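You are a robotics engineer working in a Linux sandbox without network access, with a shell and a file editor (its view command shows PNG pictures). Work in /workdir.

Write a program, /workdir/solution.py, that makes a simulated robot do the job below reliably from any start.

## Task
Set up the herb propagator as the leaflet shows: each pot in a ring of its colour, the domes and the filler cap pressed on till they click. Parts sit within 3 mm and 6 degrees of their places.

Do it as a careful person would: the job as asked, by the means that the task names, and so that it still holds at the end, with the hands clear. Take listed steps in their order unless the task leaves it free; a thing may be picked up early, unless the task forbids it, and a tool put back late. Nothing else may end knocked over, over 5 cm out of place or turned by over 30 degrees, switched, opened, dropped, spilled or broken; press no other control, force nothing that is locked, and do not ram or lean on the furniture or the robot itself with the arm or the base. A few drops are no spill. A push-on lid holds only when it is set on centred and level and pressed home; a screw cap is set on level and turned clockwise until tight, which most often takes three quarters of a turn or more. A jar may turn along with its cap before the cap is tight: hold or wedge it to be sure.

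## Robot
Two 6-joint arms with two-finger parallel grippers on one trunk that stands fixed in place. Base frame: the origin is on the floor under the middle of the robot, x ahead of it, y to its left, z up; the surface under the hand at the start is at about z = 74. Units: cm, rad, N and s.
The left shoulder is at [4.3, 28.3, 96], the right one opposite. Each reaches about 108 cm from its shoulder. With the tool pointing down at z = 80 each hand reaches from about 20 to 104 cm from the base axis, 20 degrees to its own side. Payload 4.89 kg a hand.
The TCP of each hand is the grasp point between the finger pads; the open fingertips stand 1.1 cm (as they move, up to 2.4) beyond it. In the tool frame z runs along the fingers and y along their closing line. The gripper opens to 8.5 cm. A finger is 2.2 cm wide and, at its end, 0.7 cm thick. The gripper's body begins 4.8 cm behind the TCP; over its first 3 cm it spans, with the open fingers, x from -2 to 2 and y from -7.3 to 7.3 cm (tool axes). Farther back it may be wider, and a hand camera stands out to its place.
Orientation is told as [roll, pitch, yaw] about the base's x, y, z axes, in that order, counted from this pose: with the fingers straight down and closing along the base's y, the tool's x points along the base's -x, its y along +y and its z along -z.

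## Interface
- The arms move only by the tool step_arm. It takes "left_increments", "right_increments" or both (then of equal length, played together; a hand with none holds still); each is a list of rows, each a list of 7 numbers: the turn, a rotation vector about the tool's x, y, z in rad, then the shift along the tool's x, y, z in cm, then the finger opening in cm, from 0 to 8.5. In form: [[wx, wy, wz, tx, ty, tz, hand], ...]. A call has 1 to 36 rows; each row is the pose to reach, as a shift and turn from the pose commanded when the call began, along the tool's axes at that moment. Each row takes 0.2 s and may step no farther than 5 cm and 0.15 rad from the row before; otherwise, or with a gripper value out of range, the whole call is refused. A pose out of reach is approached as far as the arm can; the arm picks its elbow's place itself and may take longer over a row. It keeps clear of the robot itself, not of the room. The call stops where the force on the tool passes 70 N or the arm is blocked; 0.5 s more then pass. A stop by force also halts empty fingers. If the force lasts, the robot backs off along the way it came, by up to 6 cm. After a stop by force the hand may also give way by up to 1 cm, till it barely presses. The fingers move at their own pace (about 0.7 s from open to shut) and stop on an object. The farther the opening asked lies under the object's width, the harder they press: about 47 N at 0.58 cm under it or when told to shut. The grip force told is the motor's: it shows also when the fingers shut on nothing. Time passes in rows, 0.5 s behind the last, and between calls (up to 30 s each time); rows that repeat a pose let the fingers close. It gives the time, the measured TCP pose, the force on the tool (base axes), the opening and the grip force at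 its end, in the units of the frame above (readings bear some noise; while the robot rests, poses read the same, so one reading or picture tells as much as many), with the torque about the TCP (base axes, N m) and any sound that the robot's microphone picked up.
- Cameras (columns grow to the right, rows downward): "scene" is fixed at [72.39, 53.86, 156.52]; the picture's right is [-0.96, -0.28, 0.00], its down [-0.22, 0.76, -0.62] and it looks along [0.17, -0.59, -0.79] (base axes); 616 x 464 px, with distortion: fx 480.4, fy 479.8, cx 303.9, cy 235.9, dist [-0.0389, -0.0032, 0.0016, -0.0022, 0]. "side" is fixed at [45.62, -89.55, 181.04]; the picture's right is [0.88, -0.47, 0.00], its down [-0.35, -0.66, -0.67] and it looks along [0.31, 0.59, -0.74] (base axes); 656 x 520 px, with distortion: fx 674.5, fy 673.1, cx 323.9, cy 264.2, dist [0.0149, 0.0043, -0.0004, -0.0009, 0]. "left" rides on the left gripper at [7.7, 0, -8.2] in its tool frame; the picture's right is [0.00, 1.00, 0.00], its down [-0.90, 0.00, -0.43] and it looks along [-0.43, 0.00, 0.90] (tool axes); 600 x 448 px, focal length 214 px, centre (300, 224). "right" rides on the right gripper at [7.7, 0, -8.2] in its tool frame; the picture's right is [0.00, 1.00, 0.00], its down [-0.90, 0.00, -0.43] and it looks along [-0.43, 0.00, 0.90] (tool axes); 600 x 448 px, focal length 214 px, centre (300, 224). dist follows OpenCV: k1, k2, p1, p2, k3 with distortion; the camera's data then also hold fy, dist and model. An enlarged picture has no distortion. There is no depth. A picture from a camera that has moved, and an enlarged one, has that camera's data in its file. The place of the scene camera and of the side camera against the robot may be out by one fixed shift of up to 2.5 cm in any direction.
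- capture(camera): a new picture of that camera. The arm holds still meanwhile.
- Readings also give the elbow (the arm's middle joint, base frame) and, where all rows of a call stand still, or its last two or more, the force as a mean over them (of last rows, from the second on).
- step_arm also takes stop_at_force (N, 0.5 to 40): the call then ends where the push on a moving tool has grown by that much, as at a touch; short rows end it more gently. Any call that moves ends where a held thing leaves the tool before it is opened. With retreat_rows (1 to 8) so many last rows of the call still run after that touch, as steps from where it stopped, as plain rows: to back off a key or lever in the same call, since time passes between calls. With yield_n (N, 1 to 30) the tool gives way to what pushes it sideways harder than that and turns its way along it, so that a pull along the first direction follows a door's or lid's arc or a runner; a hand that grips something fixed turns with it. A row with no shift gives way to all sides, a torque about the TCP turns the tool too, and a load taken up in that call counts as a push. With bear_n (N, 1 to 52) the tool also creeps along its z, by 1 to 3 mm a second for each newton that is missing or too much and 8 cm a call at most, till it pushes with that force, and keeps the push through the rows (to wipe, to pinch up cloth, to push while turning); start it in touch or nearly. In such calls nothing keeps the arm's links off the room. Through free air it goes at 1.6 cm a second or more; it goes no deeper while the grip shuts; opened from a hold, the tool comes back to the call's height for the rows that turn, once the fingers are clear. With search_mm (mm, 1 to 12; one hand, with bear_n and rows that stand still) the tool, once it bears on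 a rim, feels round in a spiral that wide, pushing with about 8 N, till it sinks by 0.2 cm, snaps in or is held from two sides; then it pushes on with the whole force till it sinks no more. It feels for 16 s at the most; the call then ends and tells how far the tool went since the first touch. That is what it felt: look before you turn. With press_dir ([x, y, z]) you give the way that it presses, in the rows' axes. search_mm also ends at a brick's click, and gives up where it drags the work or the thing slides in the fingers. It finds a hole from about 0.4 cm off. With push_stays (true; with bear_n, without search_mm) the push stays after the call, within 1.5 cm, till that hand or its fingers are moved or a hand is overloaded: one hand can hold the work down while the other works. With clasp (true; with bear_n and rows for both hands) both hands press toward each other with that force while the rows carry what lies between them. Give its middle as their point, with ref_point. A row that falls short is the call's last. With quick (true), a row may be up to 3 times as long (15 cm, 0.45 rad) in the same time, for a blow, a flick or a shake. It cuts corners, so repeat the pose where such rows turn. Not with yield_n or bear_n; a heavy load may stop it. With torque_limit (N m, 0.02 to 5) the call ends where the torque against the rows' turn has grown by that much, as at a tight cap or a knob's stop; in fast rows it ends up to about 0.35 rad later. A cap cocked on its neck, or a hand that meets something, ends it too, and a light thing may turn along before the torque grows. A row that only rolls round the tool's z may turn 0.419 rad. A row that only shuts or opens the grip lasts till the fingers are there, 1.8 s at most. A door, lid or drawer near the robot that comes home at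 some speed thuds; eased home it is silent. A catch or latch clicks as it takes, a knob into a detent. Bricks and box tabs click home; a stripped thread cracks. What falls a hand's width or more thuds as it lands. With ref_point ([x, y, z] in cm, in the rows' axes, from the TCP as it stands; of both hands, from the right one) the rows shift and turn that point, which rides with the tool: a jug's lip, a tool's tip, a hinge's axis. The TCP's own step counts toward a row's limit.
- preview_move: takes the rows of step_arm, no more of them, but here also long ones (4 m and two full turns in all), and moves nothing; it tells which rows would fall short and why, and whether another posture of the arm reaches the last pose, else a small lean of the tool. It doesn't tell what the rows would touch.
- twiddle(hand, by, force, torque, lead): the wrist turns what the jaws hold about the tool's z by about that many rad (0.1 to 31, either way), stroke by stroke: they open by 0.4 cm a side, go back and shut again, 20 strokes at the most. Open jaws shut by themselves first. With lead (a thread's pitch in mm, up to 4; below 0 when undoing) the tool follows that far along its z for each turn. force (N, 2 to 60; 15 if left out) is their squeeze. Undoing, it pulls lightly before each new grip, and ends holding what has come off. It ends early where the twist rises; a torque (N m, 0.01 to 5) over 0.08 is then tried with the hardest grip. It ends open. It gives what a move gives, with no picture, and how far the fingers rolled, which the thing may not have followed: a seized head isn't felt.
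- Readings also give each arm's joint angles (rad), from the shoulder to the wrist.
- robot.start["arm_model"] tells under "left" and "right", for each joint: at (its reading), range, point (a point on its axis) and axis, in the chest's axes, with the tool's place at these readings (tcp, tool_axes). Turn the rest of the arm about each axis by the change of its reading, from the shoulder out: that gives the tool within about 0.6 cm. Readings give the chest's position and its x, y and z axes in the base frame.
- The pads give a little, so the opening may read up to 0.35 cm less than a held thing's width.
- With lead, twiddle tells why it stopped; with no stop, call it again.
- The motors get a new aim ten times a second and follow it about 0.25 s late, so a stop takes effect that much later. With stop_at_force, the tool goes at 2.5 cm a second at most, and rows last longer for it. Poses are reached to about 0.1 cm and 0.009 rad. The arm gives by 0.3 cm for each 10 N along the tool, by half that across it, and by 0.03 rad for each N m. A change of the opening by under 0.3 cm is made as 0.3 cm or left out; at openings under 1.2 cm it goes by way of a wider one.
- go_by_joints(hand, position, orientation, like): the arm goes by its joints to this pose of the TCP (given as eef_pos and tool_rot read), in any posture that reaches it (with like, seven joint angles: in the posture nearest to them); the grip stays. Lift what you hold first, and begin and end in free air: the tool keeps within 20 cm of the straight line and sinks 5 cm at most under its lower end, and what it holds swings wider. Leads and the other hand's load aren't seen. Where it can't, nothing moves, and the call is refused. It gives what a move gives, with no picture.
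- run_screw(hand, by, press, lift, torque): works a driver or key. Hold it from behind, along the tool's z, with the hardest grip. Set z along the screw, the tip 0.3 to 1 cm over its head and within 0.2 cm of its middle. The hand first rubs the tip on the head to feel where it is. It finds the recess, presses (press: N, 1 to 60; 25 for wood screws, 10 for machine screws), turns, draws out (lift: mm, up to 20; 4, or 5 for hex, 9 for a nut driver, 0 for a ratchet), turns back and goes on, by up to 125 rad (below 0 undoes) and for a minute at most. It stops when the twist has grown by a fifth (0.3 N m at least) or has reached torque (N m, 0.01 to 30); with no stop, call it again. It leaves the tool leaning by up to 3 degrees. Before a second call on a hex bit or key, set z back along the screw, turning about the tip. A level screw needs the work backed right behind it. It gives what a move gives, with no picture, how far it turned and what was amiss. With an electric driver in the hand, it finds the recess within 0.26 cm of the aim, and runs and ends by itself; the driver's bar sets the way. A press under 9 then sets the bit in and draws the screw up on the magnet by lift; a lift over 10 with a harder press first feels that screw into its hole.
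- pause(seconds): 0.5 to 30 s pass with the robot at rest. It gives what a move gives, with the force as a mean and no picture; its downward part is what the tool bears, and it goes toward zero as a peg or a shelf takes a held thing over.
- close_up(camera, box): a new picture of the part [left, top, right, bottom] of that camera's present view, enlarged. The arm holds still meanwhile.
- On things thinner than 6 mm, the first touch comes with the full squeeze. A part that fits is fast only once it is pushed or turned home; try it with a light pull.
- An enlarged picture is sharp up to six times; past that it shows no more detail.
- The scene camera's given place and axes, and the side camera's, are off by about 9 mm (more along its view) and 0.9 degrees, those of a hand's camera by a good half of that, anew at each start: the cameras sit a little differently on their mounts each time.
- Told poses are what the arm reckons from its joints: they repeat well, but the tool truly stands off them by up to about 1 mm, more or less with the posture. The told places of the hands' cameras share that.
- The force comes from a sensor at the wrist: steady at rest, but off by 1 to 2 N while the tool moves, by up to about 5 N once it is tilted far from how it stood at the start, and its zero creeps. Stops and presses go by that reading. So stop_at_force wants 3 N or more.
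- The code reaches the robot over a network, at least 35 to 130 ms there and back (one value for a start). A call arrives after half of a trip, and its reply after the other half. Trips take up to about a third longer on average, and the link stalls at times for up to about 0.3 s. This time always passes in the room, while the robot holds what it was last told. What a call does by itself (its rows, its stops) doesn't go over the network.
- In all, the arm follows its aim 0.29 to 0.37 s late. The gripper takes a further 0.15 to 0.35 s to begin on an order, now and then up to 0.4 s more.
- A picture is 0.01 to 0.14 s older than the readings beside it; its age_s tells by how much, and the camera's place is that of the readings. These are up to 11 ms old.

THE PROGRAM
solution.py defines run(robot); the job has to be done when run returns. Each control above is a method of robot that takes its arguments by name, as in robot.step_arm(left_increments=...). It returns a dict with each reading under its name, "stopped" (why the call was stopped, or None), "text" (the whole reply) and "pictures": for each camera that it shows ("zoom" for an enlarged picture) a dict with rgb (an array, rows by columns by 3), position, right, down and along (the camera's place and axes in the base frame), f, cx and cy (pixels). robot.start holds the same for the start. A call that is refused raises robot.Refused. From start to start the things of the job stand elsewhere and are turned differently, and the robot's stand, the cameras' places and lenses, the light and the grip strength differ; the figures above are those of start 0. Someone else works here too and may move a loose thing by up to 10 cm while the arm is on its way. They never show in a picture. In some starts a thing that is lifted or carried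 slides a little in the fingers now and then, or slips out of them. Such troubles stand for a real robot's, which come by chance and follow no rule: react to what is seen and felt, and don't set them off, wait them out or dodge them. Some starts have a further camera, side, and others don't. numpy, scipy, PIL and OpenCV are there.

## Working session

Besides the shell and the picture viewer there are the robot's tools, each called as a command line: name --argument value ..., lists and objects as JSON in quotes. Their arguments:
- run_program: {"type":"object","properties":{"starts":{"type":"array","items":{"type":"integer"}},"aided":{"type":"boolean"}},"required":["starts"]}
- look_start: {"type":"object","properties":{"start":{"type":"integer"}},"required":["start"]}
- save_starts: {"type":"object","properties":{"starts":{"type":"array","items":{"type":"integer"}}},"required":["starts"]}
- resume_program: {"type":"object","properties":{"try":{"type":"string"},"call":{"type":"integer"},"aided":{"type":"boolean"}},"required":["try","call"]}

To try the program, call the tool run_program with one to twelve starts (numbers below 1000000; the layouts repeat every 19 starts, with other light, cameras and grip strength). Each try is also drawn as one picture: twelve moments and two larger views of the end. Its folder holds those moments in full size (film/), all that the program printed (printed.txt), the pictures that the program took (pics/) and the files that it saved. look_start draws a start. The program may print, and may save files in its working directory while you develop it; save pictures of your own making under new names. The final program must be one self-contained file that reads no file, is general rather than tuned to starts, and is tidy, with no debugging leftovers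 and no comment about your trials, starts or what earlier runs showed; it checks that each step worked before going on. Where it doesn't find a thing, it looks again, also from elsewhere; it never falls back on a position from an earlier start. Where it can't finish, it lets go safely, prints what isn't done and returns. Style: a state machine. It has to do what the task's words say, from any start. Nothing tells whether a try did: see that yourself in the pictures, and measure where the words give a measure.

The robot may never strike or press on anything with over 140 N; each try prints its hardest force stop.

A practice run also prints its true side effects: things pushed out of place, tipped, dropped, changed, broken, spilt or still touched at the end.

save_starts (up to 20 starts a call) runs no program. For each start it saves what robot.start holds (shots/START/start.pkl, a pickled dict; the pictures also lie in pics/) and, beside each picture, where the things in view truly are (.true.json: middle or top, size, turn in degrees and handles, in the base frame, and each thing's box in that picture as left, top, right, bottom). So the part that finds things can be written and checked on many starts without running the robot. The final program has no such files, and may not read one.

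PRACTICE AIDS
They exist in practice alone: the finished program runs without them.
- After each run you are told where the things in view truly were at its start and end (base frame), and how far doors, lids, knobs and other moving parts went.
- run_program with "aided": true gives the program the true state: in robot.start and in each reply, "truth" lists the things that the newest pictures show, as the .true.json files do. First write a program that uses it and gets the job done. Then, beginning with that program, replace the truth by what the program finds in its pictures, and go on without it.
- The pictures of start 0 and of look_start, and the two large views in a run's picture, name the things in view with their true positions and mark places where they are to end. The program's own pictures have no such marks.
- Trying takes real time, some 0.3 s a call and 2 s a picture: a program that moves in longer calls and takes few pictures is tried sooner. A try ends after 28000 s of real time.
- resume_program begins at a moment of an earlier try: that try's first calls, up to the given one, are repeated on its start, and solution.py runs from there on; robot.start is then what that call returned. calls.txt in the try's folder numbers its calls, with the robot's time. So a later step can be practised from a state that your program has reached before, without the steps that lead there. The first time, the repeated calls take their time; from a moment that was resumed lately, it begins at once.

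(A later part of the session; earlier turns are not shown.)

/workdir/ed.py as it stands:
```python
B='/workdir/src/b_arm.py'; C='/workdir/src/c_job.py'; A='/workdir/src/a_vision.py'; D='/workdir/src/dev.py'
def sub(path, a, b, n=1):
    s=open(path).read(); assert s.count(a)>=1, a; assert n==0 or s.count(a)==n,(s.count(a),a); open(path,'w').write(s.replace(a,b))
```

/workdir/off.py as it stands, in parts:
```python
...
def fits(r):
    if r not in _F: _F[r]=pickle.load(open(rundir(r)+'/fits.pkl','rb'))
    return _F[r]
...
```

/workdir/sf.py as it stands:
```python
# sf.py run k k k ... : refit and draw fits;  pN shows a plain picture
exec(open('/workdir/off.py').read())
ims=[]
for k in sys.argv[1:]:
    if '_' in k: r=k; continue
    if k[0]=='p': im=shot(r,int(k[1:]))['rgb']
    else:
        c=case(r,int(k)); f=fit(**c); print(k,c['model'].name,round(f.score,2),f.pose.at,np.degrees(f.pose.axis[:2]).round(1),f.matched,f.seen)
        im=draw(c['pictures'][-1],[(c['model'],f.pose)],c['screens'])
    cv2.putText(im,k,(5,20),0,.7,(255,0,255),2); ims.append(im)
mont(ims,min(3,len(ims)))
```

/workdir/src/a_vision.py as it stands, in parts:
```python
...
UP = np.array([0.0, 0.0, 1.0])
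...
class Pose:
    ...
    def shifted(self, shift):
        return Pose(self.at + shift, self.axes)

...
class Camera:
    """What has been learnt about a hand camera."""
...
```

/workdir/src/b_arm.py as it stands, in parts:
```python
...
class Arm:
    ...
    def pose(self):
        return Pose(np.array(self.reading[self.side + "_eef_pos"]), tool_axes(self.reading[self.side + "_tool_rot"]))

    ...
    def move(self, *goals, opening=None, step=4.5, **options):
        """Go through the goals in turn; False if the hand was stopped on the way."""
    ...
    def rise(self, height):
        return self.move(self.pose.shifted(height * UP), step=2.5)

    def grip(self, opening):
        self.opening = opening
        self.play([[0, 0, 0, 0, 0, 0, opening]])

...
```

```bash
cd /workdir
cat > lg.sh <<'E'
#!/bin/bash
# lg.sh 9_0 [fromcall tocall] : compact log; without calls, the state sequence
d=$(printf "runs/%03d_start%s" ${1%_*} ${1#*_})
if [ -z "$2" ]; then grep "^==" $d/log.txt | awk '{s=$2; if(s=="approach"){gsub(/[(),\047]/,"");printf "\n%s %s/%s %s: ",$4,$9,$(NF-3),$(NF-2)} else if(s!="choose"&&s!="release") printf "%s ",substr(s,1,6)}'; echo; exit; fi
awk -v a=$2 -v b=$3 '/^==/{on=($4>=a&&$4<=b)} on' $d/log.txt | sed -E 's/ +/ /g; s/\[ /[/g; s/ \]/]/g; s/ real [0-9]+//; s/ax\(deg\)/ax/; s/stopped in row/stop/; s/ \((left|right) hand\)//; s/; the commanded.*//; s/-0\.( |\])/0\1/g' | cut -c1-${4:-190}
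E
chmod +x lg.sh; grep -A14 "== calibrate_other" runs/009_start0/log.txt | sed -E 's/ +/ /g' | cut -c1-170;  grep -A24 "== calibrate_other" runs/009_start9/log.txt | grep fit | sed -E 's/ +/ /g' | cut -c1-170; for s in 4 10; do grep "cap" runs/009_start$s/log.txt | sed -E 's/ +/ /g' | cut -c1-170 | head -8; done
```

```text
== calibrate_other call 56 t 92 real 137 ('filler cap', 'in FILL', 2)
 #57 94s l 3rows [ 81.3 -19.84 88.97] [-0.01 0.4 2.27] F [-0.5, -0.1, 0.5] gap 0.0 33.9 
 #58 98s l 18rows [ 54.29 48.14 104.79] [0.01 0. 2.99] F [-0.2, -0.3, 0.2] gap 0.0 34.0 
 #59 103s r 20rows [ 79.77 -12.47 95.08] [-0. 0.4 -2.47] F [0.2, -0.2, 1.0] gap 8.52 0.0 
 fit24 deck p22 s0.06 [ 98.74 -38.51 78.17] d [-0.01 0.49 0.37] ax(deg) [0.1 0.1] yaw -153.43 ERR [ 13.74 -30.31 0.42] tilt 0 yaw -90.0 
 fit25 deck p22 s0.04 [ 96.91 -32.08 77.36] d [ 0.66 -1.08 -0.45] ax(deg) [ 0.1 -0. ] yaw -166.29 ERR [ 11.91 -23.88 -0.39] tilt 0 yaw -90.0 
 fit26 deck p22 s0.06 [ 97.53 -29.16 77.38] d [ 0.53 -0.66 -0.42] ax(deg) [ 0. -0.] yaw 153.16 ERR [ 12.53 -20.96 -0.37] tilt 0 yaw -90.0 
 #61 104s r 3rows [ 79.14 -13.01 103.04] [ 0.01 0.4 -2.46] F [0.4, 0.0, 0.6] gap 8.52 0.0 
 fit27 deck p23 s0.03 [ 99.19 -40.26 77.91] d [ 0.19 -0.51 0.1 ] ax(deg) [-0. 0.] yaw -154.11 ERR [ 14.19 -32.06 0.16] tilt 0 yaw -90.0 
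 fit28 deck p23 s0.04 [ 96.18 -31.51 77.61] d [ 0.18 -0.26 -0.2 ] ax(deg) [ 0.1 -0.1] yaw -166.26 ERR [ 11.18 -23.31 -0.14] tilt 0 yaw -90.0 
 fit29 deck p23 s0.07 [ 97.6 -29.21 77.31] d [ 0.6 -0.46 -0.49] ax(deg) [ 0. -0.1] yaw 152.82 ERR [ 12.6 -21.01 -0.44] tilt 0 yaw -90.0 
 #63 106s r 2rows [ 79.43 -12.69 99.17] [-0. 0.4 -2.47] F [-0.1, 0.3, 0.5] gap 8.52 0.0 
 fit30 deck p24 s0.05 [ 98.97 -38.55 78.08] d [-0.03 1.2 0.27] ax(deg) [0.1 0.2] yaw -148.67 ERR [ 13.97 -30.35 0.33] tilt 0 yaw -90.0 
 fit31 deck p24 s0.04 [ 96.12 -31.48 77.7 ] d [ 0.12 -0.48 -0.1 ] ax(deg) [ 0. -0.] yaw -166.36 ERR [ 11.12 -23.28 -0.05] tilt 0 yaw -90.0 
 fit32 deck p24 s0.06 [ 97.56 -29.18 77.2 ] d [ 0.56 -0.68 -0.6 ] ax(deg) [ 0. -0.1] yaw 153.47 ERR [ 12.56 -20.98 -0.55] tilt 0 yaw -90.0 
 fit28 deck p24 s0.04 [ 95.77 -24.9 77.81] d [-0.23 -0.65 -0.1 ] ax(deg) [0. 0.1] yaw -159.62 ERR [ 10.87 -22. 0.06] tilt 0 yaw -90.0 
 fit29 deck p24 s0.04 [ 95.7 -18.54 78.17] d [-0.3 1.71 0.26] ax(deg) [-0.1 0.1] yaw 150.40 ERR [ 10.79 -15.64 0.42] tilt 0 yaw -90.0 
 fit30 deck p24 s0.06 [ 92. -22.3 77.04] d [-0.5 -0.3 -0.88] ax(deg) [-0. -0.1] yaw 119.43 ERR [ 7.1 -19.4 -0.71] tilt 0 yaw -90.0 
 fit31 deck p25 s0.04 [ 95.71 -25.04 77.73] d [-0.29 -0.29 -0.18] ax(deg) [ 0. -0.] yaw -161.77 ERR [ 10.81 -22.14 -0.02] tilt 0 yaw -90.0 
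 fit32 deck p25 s0.04 [ 96.36 -20.24 77.77] d [ 0.11 0.26 -0.14] ax(deg) [ 0. -0.] yaw 147.52 ERR [ 11.46 -17.34 0.02] tilt 0 yaw -90.0 
 fit33 deck p25 s0.05 [ 92.92 -21.42 77.48] d [ 0.42 0.58 -0.43] ax(deg) [ 0. -0.1] yaw 113.77 ERR [ 8.02 -18.52 -0.27] tilt 0 yaw -90.0 
 fit34 deck p26 s0.05 [ 95.83 -24.85 77.83] d [-0.17 -0.1 -0.08] ax(deg) [0. 0.] yaw -159.98 ERR [ 10.93 -21.95 0.08] tilt 0 yaw -90.0 
 fit35 deck p26 s0.03 [ 96.15 -19.25 77.88] d [ 0.15 1.25 -0.03] ax(deg) [-0. 0.] yaw 152.20 ERR [ 11.25 -16.35 0.13] tilt 0 yaw -90.0 
 fit36 deck p26 s0.04 [ 92.49 -20.9 77.69] d [-0.01 1.1 -0.22] ax(deg) [ 0. -0.1] yaw 114.26 ERR [ 7.59 -18. -0.06] tilt 0 yaw -90.0 
 fit7 filler cap p1 s0.87 [90.28 9.1 73.9 ] d [ 0.28 -0.4 -0.42] ax(deg) [0. 0.] [62 0]/[65 0] ERR [ 0.28 -0.2 -0.5 ] tilt 0 
 loose: deck [88.5 22.6 74.9]; filler cap [90.3 9.1 73.9]
 loose: deck [88.5 22.6 74.9]; filler cap [90.3 9.1 73.9]; float [75.8 9.2 74.3]
 loose: deck [88.5 22.6 74.9]; filler cap [90.3 9.1 73.9]; float [75.8 9.2 74.3]; gauge tube [83. 9.3 74.4]
 fit6 filler cap p1 s0.81 [90.39 14.14 73.85] d [ 0.39 -0.36 -0.45] ax(deg) [0. 0.] [60 0]/[68 0] ERR [ 0.39 -0.16 -0.55] tilt 0 
 loose: deck [88.5 27.6 74.9]; filler cap [90.4 14.1 73.9]
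 loose: deck [88.5 27.6 74.9]; filler cap [90.4 14.1 73.9]; float [76. 14.2 74.3]
 loose: deck [88.5 27.6 74.9]; filler cap [90.4 14.1 73.9]; float [76. 14.2 74.3]; gauge tube [83.1 14.4 74.4]
== approach call 34 t 58 real 84 ('filler cap', 'in FILL', 0)
 fit15 filler cap p15 s0.85 [89.95 14.62 73.5 ] d [-0.05 0.12 -0.79] ax(deg) [-0. -0.] [66 0]/[72 0] ERR [-0.05 0.32 -0.9 ] tilt 0 
 loose: filler cap [89.9 14.6 73.5]; float [76.1 14.3 74.5]; gauge tube [82.7 14.5 74. ]
== choose call 38 t 70 real 96 ('filler cap', 'in FILL', 0)
```

```bash
cd /workdir && ./lg.sh 9_1 | tail -8; ./lg.sh 9_1 178 215 170
```

```text
94 orange/back orange: 
97 yellow/back yellow: grasp carry align insert check 
112 orange/back orange: grasp carry align insert check 
127 yellow/front yellow: grasp carry align insert check 
142 orange/front orange: grasp carry align insert check 
157 purple/front purple: grasp carry align insert check 
172 dome/back orange: grasp carry align insert check press 
194 dome/back yellow: grasp carry align insert carry align insert carry align insert carry align insert carry align insert carry align insert carry align insert put_ba find_b finish 
== carry call 178 t 289 ('dome', 'on the pot in the back orange ring', 1)
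 #179 291s r 5rows [75.41 -42.14 86.58] [0. 0.29 -3.06] F [-0.3, -0.9, 0.0] gap 4.73 16.6 
 #180 294s r 15rows [85.89 6.61 85.42] [0 0.3 -2.44] F [-0.8, -0.5, 0.7] gap 4.87 24.3 
== align call 180 t 294 ('dome', 'on the pot in the back orange ring', 1)
 fit97 deck p78 s0.96 [82.96 -3.28 77.84] d [-0.09 0.04 -0.01] ax [0. 0] yaw -90.12 ERR [-0.14 0.02 0.09] tilt 0 yaw -90.0 
 fit98 dome p79 s0.87 [86.33 7.03 82.38] d [-0.02 0. 0.04] ax [0.3 0.] [47 12]/[48 12] ERR [2.65 31.94 7.98] tilt 0 
== insert call 182 t 294 ('dome', 'on the pot in the back orange ring', 1)
 #183 297s r 10rows [86.04 6.51 82.6] [0.01 0.3 -2.45] F [0.0, 0.5, 1.8] gap 4.85 22.5 ['stop 10: touch
== release call 183 t 297 ('dome', 'on the pot in the back orange ring', 1)
 #184 298s r 1rows [86.09 6.55 82.6] [0. 0.3 -2.45] F [0.3, -0.3, -0.1] gap 6.17 0.0 
 #185 300s r 4rows [86.04 6.57 88.7] [0. 0.3 -2.45] F [-0.2, -0.5, 0.0] gap 6.17 0.0 
== check call 185 t 300 ('dome', 'on the pot in the back orange ring', 1)
 fit99 deck p80 s0.96 [82.98 -3.45 77.86] d [0.02 -0.17 0] ax [0. 0.] yaw -89.98 ERR [-0.12 -0.05 0.11] tilt 0 yaw -90.0 
 fit100 dome p81 s0.89 [86.63 6.81 79.81] d [0.09 -0.05 0.16] ax [0.1 0.] [48 0]/[48 0] ERR [2.94 31.71 5.41] tilt 0 
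== choose call 187 t 300 ('dome', 'on the pot in the back orange ring', 1)
== press call 187 t 300 ('dome', 'on the pot in the back orange ring', 1)
 #188 302s r 2rows [86.71 6.9 89.2] [0. 0.3 -2.44] F [0.1, -0.4, -0.2] gap 0.0 38.2 
 #189 303s r 1rows [86.71 6.91 89.21] [0. 0.3 -2.44] F [0.1, -0.5, 0.0] gap 0.0 38.1 
 #190 305s r 9rows [86.76 6.82 87.1] [0. 0.3 -2.44] F [-0.6, -0.4, 2.2] gap 0.0 37.1 ['stop 9: touch
 #191 306s r 3rows [86.76 6.85 87.07] [0.01 0.31 -2.44] F [-0.3, -1.6, 15.8] gap 0.0 36.9 
 #192 308s r 3rows [86.77 6.84 87.05] [0.01 0.31 -2.44] F [-1.7, -1.1, 27.5] gap 0.0 36.7 
 #193 309s r 3rows [86.76 6.81 86.96] [0.01 0.32 -2.44] F [-4.2, -3.6, 40.4] gap 0.0 36.9 ['heard: snap']
 #194 311s r 7rows [86.86 6.82 89.1] [0. 0.3 -2.44] F [0.1, -0.6, -0.1] gap 0.0 37.7 
== choose call 194 t 311 ('dome', 'on the pot in the back orange ring', 2)
== approach call 194 t 311 ('dome', 'on the pot in the back yellow ring', 0)
 grip right cost 1.04 pick [0. 0.2 -2.88] put [0 0.2 -2.44] [76.12 -33.52 74.44]
 #195 317s r 14rows [75.83 -33.67 84.39] [-0.01 0.2 -2.88] F [0.0, -0.3, 0.9] gap 6.17 0.0 
 fit101 dome p83 s0.89 [76.12 -33.49 74.53] d [0. 0.03 0.09] ax [0. 0.] [48 13]/[48 13] ERR [0.02 0.01 0.13] tilt 0 
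== grasp call 197 t 317 ('dome', 'on the pot in the back yellow ring', 0)
 #198 322s r 19rows [75.72 -33.56 77.5] [0. 0.2 -2.88] F [-0.5, -0.5, 0.2] gap 6.17 0.1 
 fit102 dome p84 s0.89 [76.1 -33.51 74.46] d [-0.02 -0.02 -0.07] ax [0. 0.] [48 19]/[48 20] ERR [0 -0.01 0.06] tilt 0 
 #200 323s r 1rows [75.72 -33.56 77.52] [0. 0.2 -2.88] F [-0.5, -0.6, 0.5] gap 4.73 14.5 
== carry call 200 t 323 ('dome', 'on the pot in the back yellow ring', 1)
 #201 325s r 6rows [75.7 -33.56 89.65] [0. 0.2 -2.88] F [-0.2, -0.2, 0.0] gap 4.73 14.8 
 #202 328s r 11rows [86.34 -0.92 85.33] [0. 0.2 -2.44] F [0.3, -0.4, 0.3] gap 4.73 14.7 
== align call 202 t 328 ('dome', 'on the pot in the back yellow ring', 1)
 fit103 deck p85 s0.94 [82.89 -3.63 77.86] d [-0.09 -0.17 0] ax [0. 0.] yaw -90.19 ERR [-0.11 -0.03 0.11] tilt 0 yaw -90.0 
 fit104 dome p86 s0.89 [86.58 -0.7 82.18] d [0.01 0.02 -0.08] ax [-0.1 -0.1] [48 20]/[48 20] ERR [-0.02 0 -0.02] tilt 0 
== insert call 204 t 328 ('dome', 'on the pot in the back yellow ring', 1)
 #205 329s r 10rows [86.18 -1.1 84.92] [0. 0.2 -2.44] F [-0.3, 0.7, 2.4] gap 4.73 15.2 ['stop 5: touch
 #206 330s r 2rows [86.15 -1.22 85.34] [0. 0.2 -2.44] F [-0.2, 0.2, 0.3] gap 4.73 14.9 
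== carry call 206 t 330 ('dome', 'on the pot in the back yellow ring', 2)
 #207 332s r 3rows [86.13 -1.21 89.79] [0. 0.2 -2.44] F [-0.5, -0.1, -0.1] gap 4.73 14.8 
 #208 333s r 4rows [86.15 -1.09 85.39] [0.01 0.19 -2.44] F [0.1, -0.3, 0.1] gap 4.73 14.8 
== align call 208 t 333 ('dome', 'on the pot in the back yellow ring', 2)
 fit105 deck p87 s0.93 [82.88 -3.65 77.85] d [-0.01 -0.02 0] ax [0. 0.] yaw -90.20 ERR [-0.12 -0.04 0.1] tilt 0 yaw -90.0 
 fit106 dome p88 s0.89 [86.37 -0.89 82.27] d [-0.01 0 0.01] ax [0.3 0.5] [48 20]/[48 20] ERR [-0.02 -0.07 -0.03] tilt 1 
== insert call 210 t 333 ('dome', 'on the pot in the back yellow ring', 2)
 #211 335s r 10rows [86.17 -1.07 84.87] [0. 0.2 -2.44] F [0.3, 0.3, 1.1] gap 4.73 14.8 ['stop 5: touch
 #212 336s r 2rows [86.1 -1.12 85.32] [0. 0.2 -2.44] F [0.3, -0.5, 0.1] gap 4.73 14.7 
== carry call 212 t 336 ('dome', 'on the pot in the back yellow ring', 3)
 #213 337s r 3rows [86.14 -1.14 89.76] [0. 0.2 -2.44] F [-0.3, -0.6, -0.5] gap 4.73 14.9 
 #214 339s r 4rows [86.12 -1.12 85.41] [0. 0.2 -2.45] F [0.2, -0.3, 0.2] gap 4.73 14.9 
== align call 214 t 339 ('dome', 'on the pot in the back yellow ring', 3)
 fit107 deck p89 s0.93 [82.88 -3.64 77.85] d [0. 0.01 -0.01] ax [0. 0.] yaw -90.21 ERR [-0.11 -0.04 0.1] tilt 0 yaw -90.0 
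 fit108 dome p90 s0.89 [86.35 -0.92 82.28] d [-0.02 -0.02 0] ax [0.9 0.6] [48 19]/[48 19] ERR [-0.01 0. -0.02] tilt 2 
```

```bash
cd /workdir && ./lg.sh 9_1 100 111 170 | grep -v "^==" | tail -14; grep -n "yellow pot" runs/009_start1/log.txt | grep -o "fit[0-9]* yellow pot p[0-9]*" | tr '\n' ' '; python sf.py 9_1 p48 p49 p85
```

```text
 #101 176s r 15rows [93.78 -41.18 80.18] [-0.01 0.2 -2.97] F [0.0, -0.9, 0.6] gap 6.17 0.0 
 fit64 yellow pot p42 s0.91 [94.16 -41.11 74.49] d [0.01 0. -0.08] ax [0. 0.] [3 23 11 20 28]/[4 23 11 20 28] ERR [-0.04 -0.01 0.09] tilt 0 
 #103 177s r 1rows [93.77 -41.18 80.19] [-0.01 0.2 -2.97] F [0.1, -0.9, 0.8] gap 4.75 17.3 
 #104 179s r 5rows [93.7 -41.15 89.21] [-0.01 0.2 -2.97] F [-0.9, -0.9, 0.2] gap 4.75 16.8 
 #105 182s r 13rows [86.43 -0.7 85.29] [0 0.2 -2.53] F [-0.4, -0.6, 0.0] gap 4.75 16.9 
 fit65 deck p43 s0.97 [83.05 -3.27 77.83] d [-0.11 0. -0.03] ax [0.1 0.] yaw -90.21 ERR [-0.05 0.03 0.08] tilt 0 yaw -90.0 
 fit66 yellow pot p44 s0.78 [86.69 -0.49 79.54] d [0.01 0.02 -0.01] ax [0.2 0.3] [3 9 9 20 23]/[4 17 10 20 28] ERR [-0.11 0.03 0.04] tilt 0 
 #108 186s r 16rows [86.35 -0.78 80.57] [0 0.2 -2.53] F [-0.6, -0.4, 1.4] gap 4.75 17.2 ['stop 16: touch
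 #109 187s r 1rows [86.35 -0.79 80.57] [-0.01 0.21 -2.53] F [-0.3, -0.2, 0.8] gap 6.07 0.1 
 #110 189s r 4rows [86.37 -0.78 85.79] [-0.01 0.21 -2.53] F [-0.3, -0.8, 0.4] gap 6.07 0.1 
 fit67 deck p45 s0.98 [83.06 -3.27 77.84] d [0.02 0. -0.01] ax [0.1 0.] yaw -90.18 ERR [-0.03 0.03 0.09] tilt 0 yaw -90.0 
 fit68 yellow pot p46 s0.78 [86.61 -0.51 74.95] d [-0.06 -0.03 0.11] ax [0.3 0.2] [0 10 0 19 29]/[0 28 0 19 29] ERR [-0.08 -0.01 0.15] tilt 0 
fit26 yellow pot p24 fit30 yellow pot p25 fit39 yellow pot p29 fit45 yellow pot p30 fit58 yellow pot p37 fit63 yellow pot p41 fit64 yellow pot p42 fit66 yellow pot p44 fit68 yellow pot p46 fit75 yellow pot p55 fit76 yellow pot p56 fit78 yellow pot p58 fit80 yellow pot p60 
```

View /workdir/v/a.png

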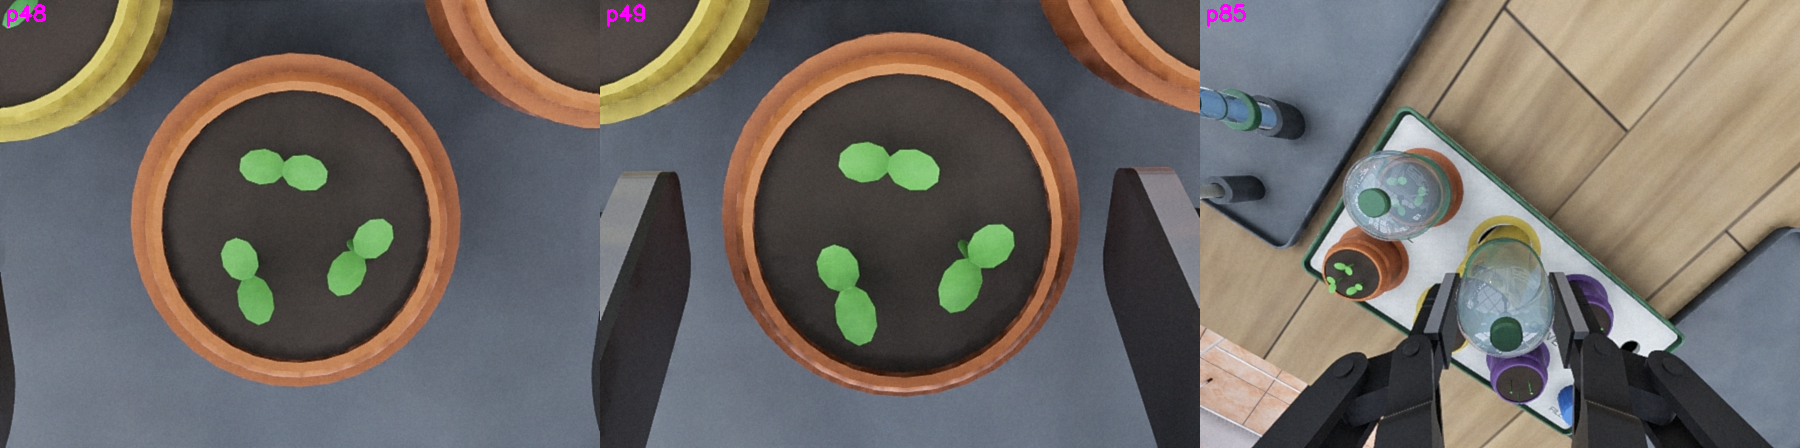

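```bash
cd /workdir && cat > tr.py <<'E'
# tr.py run [substring]: changes in the truth over a run
exec(open('/workdir/off.py').read())
r=sys.argv[1]; key=sys.argv[2] if len(sys.argv)>2 else ''; last={}; lastT=None
for k,f in enumerate(fits(r)):
    T=f['truth']
    if T is None or T==lastT: continue
    lastT=T
    for t in T:
        if key not in t['name']: continue
        c=np.r_[t['centre'],t['tilt']/15]; L=last.setdefault(t['name'],[])
        if L and min(np.abs(c-p).max() for p in L)<.26: continue
        if k>15: print(k,f['pics'][-1][0],f['state'],f['model'],'|',t['name'],t['centre'],'tilt',t['tilt'])
        L.append(c)
E
python tr.py 9_1 yellow; python - <<'E'
exec(open('/workdir/off.py').read())
print(fits('9_1')[100]['truth'][0])
E
```

```text
65 p43 align deck | yellow parsley pot [86.8, -0.5, 82.2] tilt 0
67 p45 check deck | yellow parsley pot [86.7, -0.5, 77.5] tilt 0
77 p57 align deck | yellow parsley pot [79.3, -0.6, 82.4] tilt 0
79 p59 check deck | yellow parsley pot [79.5, -0.5, 77.5] tilt 0
99 p80 check deck | yellow parsley pot [86.7, -0.5, 77.7] tilt 5
99 p80 check deck | yellow parsley pot [79.5, -0.7, 77.8] tilt 6
100 p81 check dome | yellow parsley pot [86.6, -0.7, 80.6] tilt 8
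101 p83 approach dome | yellow parsley pot [86.0, -0.8, 79.1] tilt 38
101 p83 approach dome | yellow parsley pot [79.4, -0.8, 77.5] tilt 0
{'name': 'propagator trough', 'centre': [83.1, -3.5, 76.1], 'size': [29.2, 15.2, 4.2], 'yaw': -89.0, 'tilt': 0, 'foot_top_z': [74.0, 78.2]}
```

```bash
cd /workdir && python tr.py 9_1 | awk '$1>=97 && $1<=103'; for r in 9_3 9_7 9_8; do echo $r; python tr.py $r | grep -v "align" | grep -v "tilt 0" | head -12; done; python sf.py 9_1 p78 p80 p81
```

```text
99 p80 check deck | propagator trough [83.1, -3.5, 76.1] tilt 0
99 p80 check deck | yellow parsley pot [86.7, -0.5, 77.7] tilt 5
99 p80 check deck | yellow parsley pot [79.5, -0.7, 77.8] tilt 6
99 p80 check deck | purple chive pot [79.6, -8.3, 77.7] tilt 4
100 p81 check dome | orange basil pot [79.5, 7.0, 77.9] tilt 11
100 p81 check dome | yellow parsley pot [86.6, -0.7, 80.6] tilt 8
100 p81 check dome | purple chive pot [86.8, -8.2, 77.7] tilt 4
101 p83 approach dome | pot deck [83.0, -3.6, 78.8] tilt 0
101 p83 approach dome | yellow parsley pot [86.0, -0.8, 79.1] tilt 38
101 p83 approach dome | yellow parsley pot [79.4, -0.8, 77.5] tilt 0
101 p83 approach dome | purple chive pot [79.4, -8.4, 77.5] tilt 0
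101 p83 approach dome | purple chive pot [86.6, -8.5, 77.5] tilt 0
101 p83 approach dome | blue filler cap [79.4, -15.4, 78.2] tilt 0
103 p85 align deck | clear dome [86.6, -0.7, 84.6] tilt 0
9_3
115 p95 check deck | yellow parsley pot [78.1, -0.9, 79.3] tilt 40
115 p95 check deck | clear dome [86.1, -0.1, 82.0] tilt 1
116 p96 check dome | yellow parsley pot [78.3, -0.6, 79.1] tilt 37
117 p98 approach dome | orange basil pot [86.2, -15.3, 80.0] tilt 75
9_7
100 p77 check deck | yellow parsley pot [87.3, -0.8, 78.0] tilt 12
100 p77 check deck | purple chive pot [80.9, -7.6, 79.5] tilt 109
101 p78 check dome | orange basil pot [80.0, 6.7, 77.7] tilt 5
101 p78 check dome | yellow parsley pot [87.2, -1.0, 77.6] tilt 1
101 p78 check dome | yellow parsley pot [80.1, -1.1, 78.4] tilt 23
101 p78 check dome | purple chive pot [80.5, -7.7, 80.0] tilt 108
102 p79 approach dome | yellow parsley pot [79.6, -1.0, 79.2] tilt 41
102 p79 approach dome | purple chive pot [79.1, -7.9, 79.5] tilt 107
9_8
104 p83 check deck | yellow parsley pot [80.8, -0.3, 79.1] tilt 40
```

View /workdir/v/a.png

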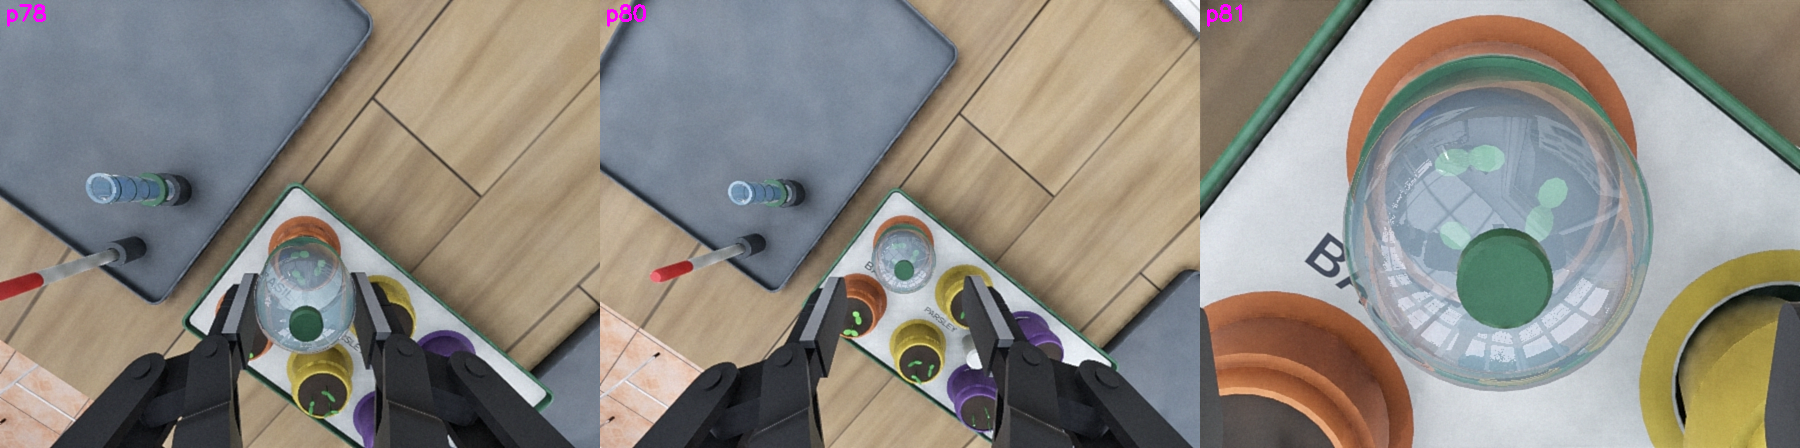

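```bash
cd /workdir
cat > exp.sh <<'E'
#!/bin/sh
cd /workdir; cat src/a_vision.py src/b_arm.py src/exp_lib.py $1 > solution.py; python -m py_compile solution.py
E
chmod +x exp.sh
cat > src/exp_lib.py <<'E'

np.set_printoptions(precision=2, suppress=True, linewidth=200)
def mk(robot, side):
    a = Arm.__new__(Arm); a.robot, a.side = robot, side; a.base = np.array([6., 42 if side == "left" else -42, 96]); a.sign = np.sign(a.base[1])
    a.camera = Camera(); a.reading = robot.start; a.opening = a.gap; a.clicked = False; a.lens = dict(rgb=np.zeros((448, 600, 3)), f=214.)
    return a
def watch(robot, tag="", cam="right"):
    o = robot.capture(camera=cam); T = o["truth"]
    s = " ".join("%s%s/%d" % (t["name"][0], t["centre"][2], t["tilt"]) for t in T if (t["name"].endswith("pot") or "dome" in t["name"]) and t["centre"][1] > -20)
    print(tag, "t%.1f" % o["time"], s, [(t["centre"], t["tilt"]) for t in T if "deck" in t["name"]])
def say(a, tag=""):
    print(tag, "t%.1f" % a.reading["time"], a.pose.at, "F", a.force, a.gap, a.reading[a.side + "_grip_force"], "CLICK" * a.clicked, (a.reading["stopped"] or "")[:30])
E
cat > e1.py <<'E'
def run(robot):
    a = mk(robot, "right"); say(a); watch(robot, "held")
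    for k in range(3): robot.pause(seconds=0.5); watch(robot, "held")
    a.grip(6.15); say(a)
    for k in range(4): watch(robot, "open"); robot.pause(seconds=0.5)
    a.rise(6)
    for k in range(8): watch(robot, "clear"); robot.pause(seconds=0.5)
E
./exp.sh e1.py; sed -n '183,186p' runs/009_start1/calls.txt | cut -c1-150
```

```text
183 297.4 s step_arm
184 298.5 s step_arm
185 300.0 s step_arm
186 300.0 s capture
```

resume_program --try "009_start1" --call 183 --aided true

```text
start 1: the program crashed; ended at 297 s after 1 calls; force stops 0; side effects: pp dome5 is still touched; pp pot3 does not stay where it was left; pp pot2 does not stay where it was left; pp pot5 does not stay where it was left; picture: runs/010_start1/film.png
truly, at the start (base frame, cm): propagator trough middle [83.0, -3.2, 76.1], turned -90.0 degrees; gauge tube middle [83.0, 19.3, 78.2], turned -90.0 degrees; red-tipped float middle [76.0, 19.3, 79.3], turned -90.0 degrees; pot deck middle [88.5, 32.5, 75.8], turned 0.0 degrees; orange basil pot middle [102.0, -33.2, 77.1], turned -27.0 degrees; orange basil pot middle [91.3, -33.5, 77.1], turned -90.0 degrees; yellow parsley pot middle [94.2, -41.1, 77.1], turned -119.0 degrees; yellow parsley pot middle [98.9, -24.9, 77.1], turned -90.0 degrees; purple chive pot middle [107.5, -49.5, 76.7], turned 66.0 degrees; purple chive pot middle [84.6, -49.4, 76.7], turned 55.0 degrees; clear dome middle [83.7, -24.9, 76.8], turned -90.0 degrees; clear dome middle [83.7, -33.5, 76.8], turned -90.0 degrees; blue filler cap middle [90.0, 19.3, 75.6], turned -90.0 degrees; clear dome middle [83.7, -42.1, 76.8], turned -90.0 degrees; clear dome middle [76.1, -24.9, 76.8], turned -90.0 degrees; clear dome middle [76.1, -33.5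, 76.8], turned -90.0 degrees
truly, at the end (base frame, cm): propagator trough middle [83.0, -3.5, 76.1], turned -90.0 degrees; gauge tube middle [83.0, 19.3, 78.2], turned -90.0 degrees; red-tipped float middle [76.0, 19.3, 79.3], turned -90.0 degrees; pot deck middle [83.0, -3.5, 78.8], turned -90.0 degrees; orange basil pot middle [79.3, 6.9, 77.6], turned 0.0 degrees; orange basil pot middle [86.5, 6.8, 77.5], turned -58.0 degrees; yellow parsley pot middle [86.7, -0.6, 78.2], turned -143.0 degrees; yellow parsley pot middle [79.4, -0.7, 78.2], turned 101.0 degrees; purple chive pot middle [79.5, -8.3, 77.6], turned 101.0 degrees; purple chive pot middle [86.6, -8.4, 77.5], turned -133.0 degrees; clear dome middle [83.7, -24.9, 76.8], turned -90.0 degrees; clear dome middle [83.7, -33.5, 76.8], turned -90.0 degrees; blue filler cap middle [79.4, -15.3, 78.2], turned -84.0 degrees; clear dome middle [83.7, -42.1, 76.8], turned -90.0 degrees; clear dome middle [76.1, -24.9, 76.8], turned -90.0 degrees; clear dome middle [76.1, -33.5, 76.8], turned -90.0 degrees
 t297.4 [86.06  6.5  82.59] F [0.  0.5 1.8] 4.85 23.7  stopped in row 10 (right hand)
Traceback (most recent call last):
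  File "solution.py", line 829, in run
    a = mk(robot, "right"); say(a); watch(robot, "held")
                                    ~~~~~^^^^^^^^^^^^^^^
  File "solution.py", line 825, in watch
    print(tag, "t%.1f" % o["time"], s, [(t["centre"], t["tilt"]) for t in T if "deck" in t["name"]])
                         ~^^^^^^^^
KeyError: 'time'
```

```bash
cd /workdir && sed -i 's/print(tag, "t%.1f" % o\["time"\], s,/print(tag, s,/' src/exp_lib.py && ./exp.sh e1.py
```

```text
(no output)
```

resume_program --try "009_start1" --call 183 --aided true

```text
start 1: the program ran to its end; ended at 317 s after 33 calls; force stops 0; side effects: pp pot2 on the floor; picture: runs/011_start1/film.png
truly, at the start (base frame, cm): propagator trough middle [83.0, -3.2, 76.1], turned -90.0 degrees; gauge tube middle [83.0, 19.3, 78.2], turned -90.0 degrees; red-tipped float middle [76.0, 19.3, 79.3], turned -90.0 degrees; pot deck middle [88.5, 32.5, 75.8], turned 0.0 degrees; orange basil pot middle [102.0, -33.2, 77.1], turned -27.0 degrees; orange basil pot middle [91.3, -33.5, 77.1], turned -90.0 degrees; yellow parsley pot middle [94.2, -41.1, 77.1], turned -119.0 degrees; yellow parsley pot middle [98.9, -24.9, 77.1], turned -90.0 degrees; purple chive pot middle [107.5, -49.5, 76.7], turned 66.0 degrees; purple chive pot middle [84.6, -49.4, 76.7], turned 55.0 degrees; clear dome middle [83.7, -24.9, 76.8], turned -90.0 degrees; clear dome middle [83.7, -33.5, 76.8], turned -90.0 degrees; blue filler cap middle [90.0, 19.3, 75.6], turned -90.0 degrees; clear dome middle [83.7, -42.1, 76.8], turned -90.0 degrees; clear dome middle [76.1, -24.9, 76.8], turned -90.0 degrees; clear dome middle [76.1, -33.5, 76.8], turned -90.0 degrees
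truly, at the end (base frame, cm): propagator trough middle [82.9, -3.6, 76.1], turned -90.0 degrees; gauge tube middle [83.0, 19.3, 78.2], turned -90.0 degrees; red-tipped float middle [76.0, 19.3, 79.3], turned -90.0 degrees; pot deck middle [83.0, -3.6, 78.8], turned -90.0 degrees; orange basil pot middle [79.4, 6.8, 77.5], turned -156.0 degrees; orange basil pot middle [86.6, 6.8, 77.5], turned -59.0 degrees; yellow parsley pot middle [76.6, 18.9, 2.2], turned 120.0 degrees; yellow parsley pot middle [79.4, -0.7, 77.5], turned -171.0 degrees; purple chive pot middle [79.4, -8.5, 77.5], turned 94.0 degrees; purple chive pot middle [86.5, -8.5, 77.5], turned -167.0 degrees; clear dome middle [83.7, -24.9, 76.8], turned -90.0 degrees; clear dome middle [83.7, -33.5, 76.8], turned -90.0 degrees; blue filler cap middle [79.3, -15.4, 78.2], turned -84.0 degrees; clear dome middle [83.7, -42.1, 76.8], turned -90.0 degrees; clear dome middle [76.1, -24.9, 76.8], turned -90.0 degrees; clear dome middle [76.1, -33.5, 76.8], turned -90.0 degrees
 t297.4 [86.06  6.5  82.59] F [0.  0.5 1.8] 4.85 23.7  stopped in row 10 (right hand)
held o77.5/1 o77.5/0 y78.5/23 y77.5/0 p77.6/3 p77.5/0 [([83.0, -3.5, 78.8], 0)]
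held o77.7/3 o77.5/0 y77.6/2 y77.7/6 p77.6/2 p78.0/11 [([82.9, -3.5, 78.9], 0)]
held o77.7/6 o77.5/0 y77.6/1 y77.6/3 p77.5/0 p80.0/74 [([83.1, -3.4, 78.8], 0)]
held o77.9/2 o77.5/0 y77.7/4 y77.7/4 p77.5/0 p78.1/15 [([83.0, -3.5, 78.8], 0)]
 t302.0 [86.07  6.58 82.59] F [-0.2 -0.6  0. ] 6.17 0.1  
open o77.7/5 o77.5/0 y77.5/0 y77.8/6 p77.5/0 p77.8/5 [([83.0, -3.4, 78.9], 0)]
open o77.5/0 o77.5/0 y78.0/12 y77.8/7 p77.5/0 p77.7/6 [([83.2, -3.8, 78.9], 0)]
open o77.9/5 o77.5/0 y85.2/11 y77.7/5 p77.5/0 p77.6/2 [([83.0, -3.7, 78.9], 0)]
open o77.5/1 o77.5/0 y4.6/33 y77.7/2 p77.5/0 p77.5/0 [([82.9, -3.6, 78.8], 0)]
clear o77.5/0 o77.5/0 y2.2/75 y77.5/0 p77.5/0 p77.5/0 [([83.0, -3.6, 78.8], 0)]
clear o77.5/0 o77.5/0 y2.2/75 y77.5/0 p77.5/0 p77.5/0 [([83.0, -3.6, 78.8], 0)]
clear o77.5/0 o77.5/0 y2.2/75 y77.5/0 p77.5/0 p77.5/0 [([83.0, -3.6, 78.8], 0)]
clear o77.5/0 o77.5/0 y2.2/75 y77.5/0 p77.5/0 p77.5/0 [([83.0, -3.6, 78.8], 0)]
clear o77.5/0 o77.5/0 y2.2/75 y77.5/0 p77.5/0 p77.5/0 [([83.0, -3.6, 78.8], 0)]
clear o77.5/0 o77.5/0 y2.2/75 y77.5/0 p77.5/0 p77.5/0 [([83.0, -3.6, 78.8], 0)]
clear o77.5/0 o77.5/0 y2.2/75 y77.5/0 p77.5/0 p77.5/0 [([83.0, -3.6, 78.8], 0)]
clear o77.5/0 o77.5/0 y2.2/75 y77.5/0 p77.5/0 p77.5/0 [([83.0, -3.6, 78.8], 0)]
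```

```bash
cd /workdir && cat >> src/exp_lib.py <<'E'
def shake(robot, cam="right"):
    T = robot.capture(camera=cam)["truth"]
    P = [t for t in T if t["name"].endswith("pot") and t["centre"][1] > -20]
    return "dz%.1f tilt%d yaws %s" % (max(t["centre"][2] for t in P) - 77.5, max(t["tilt"] for t in P), [int(t["yaw"]) for t in P]), max(t["tilt"] for t in P) > 0
E
cat > e1.py <<'E'
def run(robot):
    a = mk(robot, "right"); say(a); a.opening = 4.45; print(shake(robot)[0])
    top = a.pose
    for z in (83.6, 83.3, 83.1, 82.95, 82.8, 82.7, 82.6, 82.5, 82.4, 82.3, 82.2):
        a.move(Pose(np.array([86.04, 6.53, z]), top.axes), step=0.5); s, bad = shake(robot); say(a, s)
        if bad or a.clicked: break
    if bad:
        a.move(a.pose.shifted(1.0 * UP)); say(a, shake(robot)[0])
        for k in range(3): robot.pause(seconds=0.5); print(shake(robot)[0])
E
./exp.sh e1.py
```

```text
(no output)
```

resume_program --try "009_start1" --call 182 --aided true

```text
start 1: the program ran to its end; ended at 304 s after 17 calls; force stops 0; side effects: pp dome5 is still touched; picture: runs/012_start1/film.png
truly, at the start (base frame, cm): propagator trough middle [83.0, -3.2, 76.1], turned -90.0 degrees; gauge tube middle [83.0, 19.3, 78.2], turned -90.0 degrees; red-tipped float middle [76.0, 19.3, 79.3], turned -90.0 degrees; pot deck middle [88.5, 32.5, 75.8], turned 0.0 degrees; orange basil pot middle [102.0, -33.2, 77.1], turned -27.0 degrees; orange basil pot middle [91.3, -33.5, 77.1], turned -90.0 degrees; yellow parsley pot middle [94.2, -41.1, 77.1], turned -119.0 degrees; yellow parsley pot middle [98.9, -24.9, 77.1], turned -90.0 degrees; purple chive pot middle [107.5, -49.5, 76.7], turned 66.0 degrees; purple chive pot middle [84.6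, -49.4, 76.7], turned 55.0 degrees; clear dome middle [83.7, -24.9, 76.8], turned -90.0 degrees; clear dome middle [83.7, -33.5, 76.8], turned -90.0 degrees; blue filler cap middle [90.0, 19.3, 75.6], turned -90.0 degrees; clear dome middle [83.7, -42.1, 76.8], turned -90.0 degrees; clear dome middle [76.1, -24.9, 76.8], turned -90.0 degrees; clear dome middle [76.1, -33.5, 76.8], turned -90.0 degrees
truly, at the end (base frame, cm): propagator trough middle [82.5, -3.9, 76.1], turned -88.0 degrees; gauge tube middle [83.0, 19.3, 78.2], turned -90.0 degrees; red-tipped float middle [76.0, 19.3, 79.3], turned -90.0 degrees; pot deck middle [82.5, -3.8, 78.9], turned -88.0 degrees; orange basil pot middle [78.5, 6.5, 77.6], turned -119.0 degrees; orange basil pot middle [85.7, 6.7, 77.5], turned -40.0 degrees; yellow parsley pot middle [86.0, -0.9, 78.1], turned -120.0 degrees; yellow parsley pot middle [78.7, -1.0, 77.5], turned -12.0 degrees; purple chive pot middle [79.0, -8.6, 77.6], turned 80.0 degrees; purple chive pot middle [86.3, -8.4, 78.0], turned 19.0 degrees; clear dome middle [83.7, -24.9, 76.8], turned -90.0 degrees; clear dome middle [83.7, -33.5, 76.8], turned -90.0 degrees; blue filler cap middle [79.3, -15.7, 78.2], turned -82.0 degrees; clear dome middle [83.7, -42.1, 76.8], turned -90.0 degrees; clear dome middle [76.1, -24.9, 76.8], turned -90.0 degrees; clear dome middle [76.1, -33.5, 76.8], turned -90.0 degrees
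 t294.7 [85.89  6.59 85.41] F [-0.6 -0.6  0.4] 4.87 23.9  
dz0.0 tilt0 yaws [3, -54, -93, 19, 90, -25]
dz0.0 tilt0 yaws [3, -54, -93, 19, 90, -25] t296.4 [86.06  6.54 83.62] F [-0.5 -1.   0.4] 4.87 24.4  
dz0.0 tilt0 yaws [3, -54, -93, 19, 90, -25] t297.6 [86.03  6.54 83.36] F [-0.3 -0.8  0.1] 4.87 24.4  
dz0.0 tilt0 yaws [3, -54, -93, 19, 90, -25] t298.8 [86.02  6.5  83.09] F [0.3 0.  0.8] 4.87 24.3  
dz0.6 tilt3 yaws [34, -57, -99, 9, 130, -21] t299.9 [86.03  6.5  82.91] F [0.  0.1 0.7] 4.87 24.0  
dz0.3 tilt7 yaws [63, -53, -43, 10, 150, 0] t301.1 [86.06  6.53 83.9 ] F [-0.1 -0.6 -0.3] 4.87 24.5  
dz0.1 tilt2 yaws [116, -29, -82, 43, 112, 10]
dz1.0 tilt14 yaws [176, -34, -57, 51, 70, 8]
dz0.5 tilt12 yaws [-119, -40, -122, -9, 80, 29]
```

```bash
cd /workdir
cat > spin.py <<'E'
exec(open('/workdir/off.py').read())
for r in sys.argv[1:]:
    last=[]; out=[]; lastT=None
    for k,f in enumerate(fits(r)):
        T=f['truth']
        if T is None or T==lastT: continue
        lastT=T; ch=[]; n=0
        for t in T:
            if not t['name'].endswith('pot') or not 77.4<t['centre'][2]<78.5: continue
            n+=1; p=next((p for p in last if np.hypot(*(np.array(p['centre'][:2])-t['centre'][:2]))<1.5),None)
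            if p: ch.append(abs((t['yaw']-p['yaw']+180)%360-180)); last.remove(p)
            last.append(t)
        if f['state']=='check' and f['model']!='deck': out.append(f['model'][0].upper() if 'pot' not in f['model'] else 'p')
        if ch and max(ch)>2: out.append('[%d %s n%d:%d]'%(k,f['state'][:3],sum(c>2 for c in ch),max(ch)))
    print(r,' '.join(out))
E
python spin.py 8_2 9_1 9_3 9_5 9_6 9_7 9_8 9_11 9_12
```

```text
Traceback (most recent call last):
  File "/workdir/spin.py", line 13, in <module>
    if f['state']=='check' and f['model']!='deck': out.append(f['model'][0].upper() if 'pot' not in f['model'] else 'p')
       ~^^^^^^^^^
KeyError: 'state'
```

```bash
cd /workdir && python spin.py 9_1 9_3 9_5 9_6 9_7 9_8 9_11 9_12; ./lg.sh 9_5 | tail -16
```

```text
9_1 [99 che n5:166] D [100 che n3:20] [101 app n4:156]
9_3 [115 che n5:156] D [116 che n3:28] [117 app n5:53]
9_5 [146 che n1:3] [158 che n1:3]
9_6 
9_7 [100 che n5:154] D [101 che n3:21] [102 app n3:81]
9_8 [104 che n4:35]
9_11 
9_12 [124 che n2:18]
108 filler/cap in: 
112 filler/cap in: grasp carry align insert check press calibr search 
150 yellow/back yellow: grasp carry align insert check 
165 purple/back purple: grasp carry align insert check 
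181 orange/back orange: grasp carry align insert check 
196 purple/front purple: grasp carry align insert check 
211 yellow/front yellow: grasp carry align insert check 
227 orange/front orange: grasp carry align insert check 
242 dome/back orange: grasp carry align insert check press 
263 dome/back yellow: grasp carry align insert check press 
284 dome/front orange: grasp carry align insert check press 
305 dome/back purple: grasp carry align insert check press 
326 dome/front yellow: grasp carry align insert check press 
348 dome/front purple: grasp carry align insert check press 
369 gauge/tube in: grasp carry align insert check 
384 float/the gauge: grasp carry align insert check inspec finish 
```

```bash
cd /workdir && cat > e1.py <<'E'
def run(robot):
    a = mk(robot, "right"); a.opening = 4.45
    top = a.pose
    for z in (83.3, 83.1, 83.0, 82.9, 82.8, 82.6, 82.4, 82.2, 82.0, 81.8, 81.6, 81.4, 81.2):
        a.move(Pose(np.array([86.04, 6.53, z]), top.axes), step=0.5); s, bad = shake(robot); say(a, s)
        if a.clicked: break
    a.move(a.pose); say(a, shake(robot)[0]); a.grip(6.15); a.rise(5)
    for k in range(3): robot.pause(seconds=0.5); print(shake(robot)[0])
    watch(robot)
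E
./exp.sh e1.py
```

```text
(no output)
```

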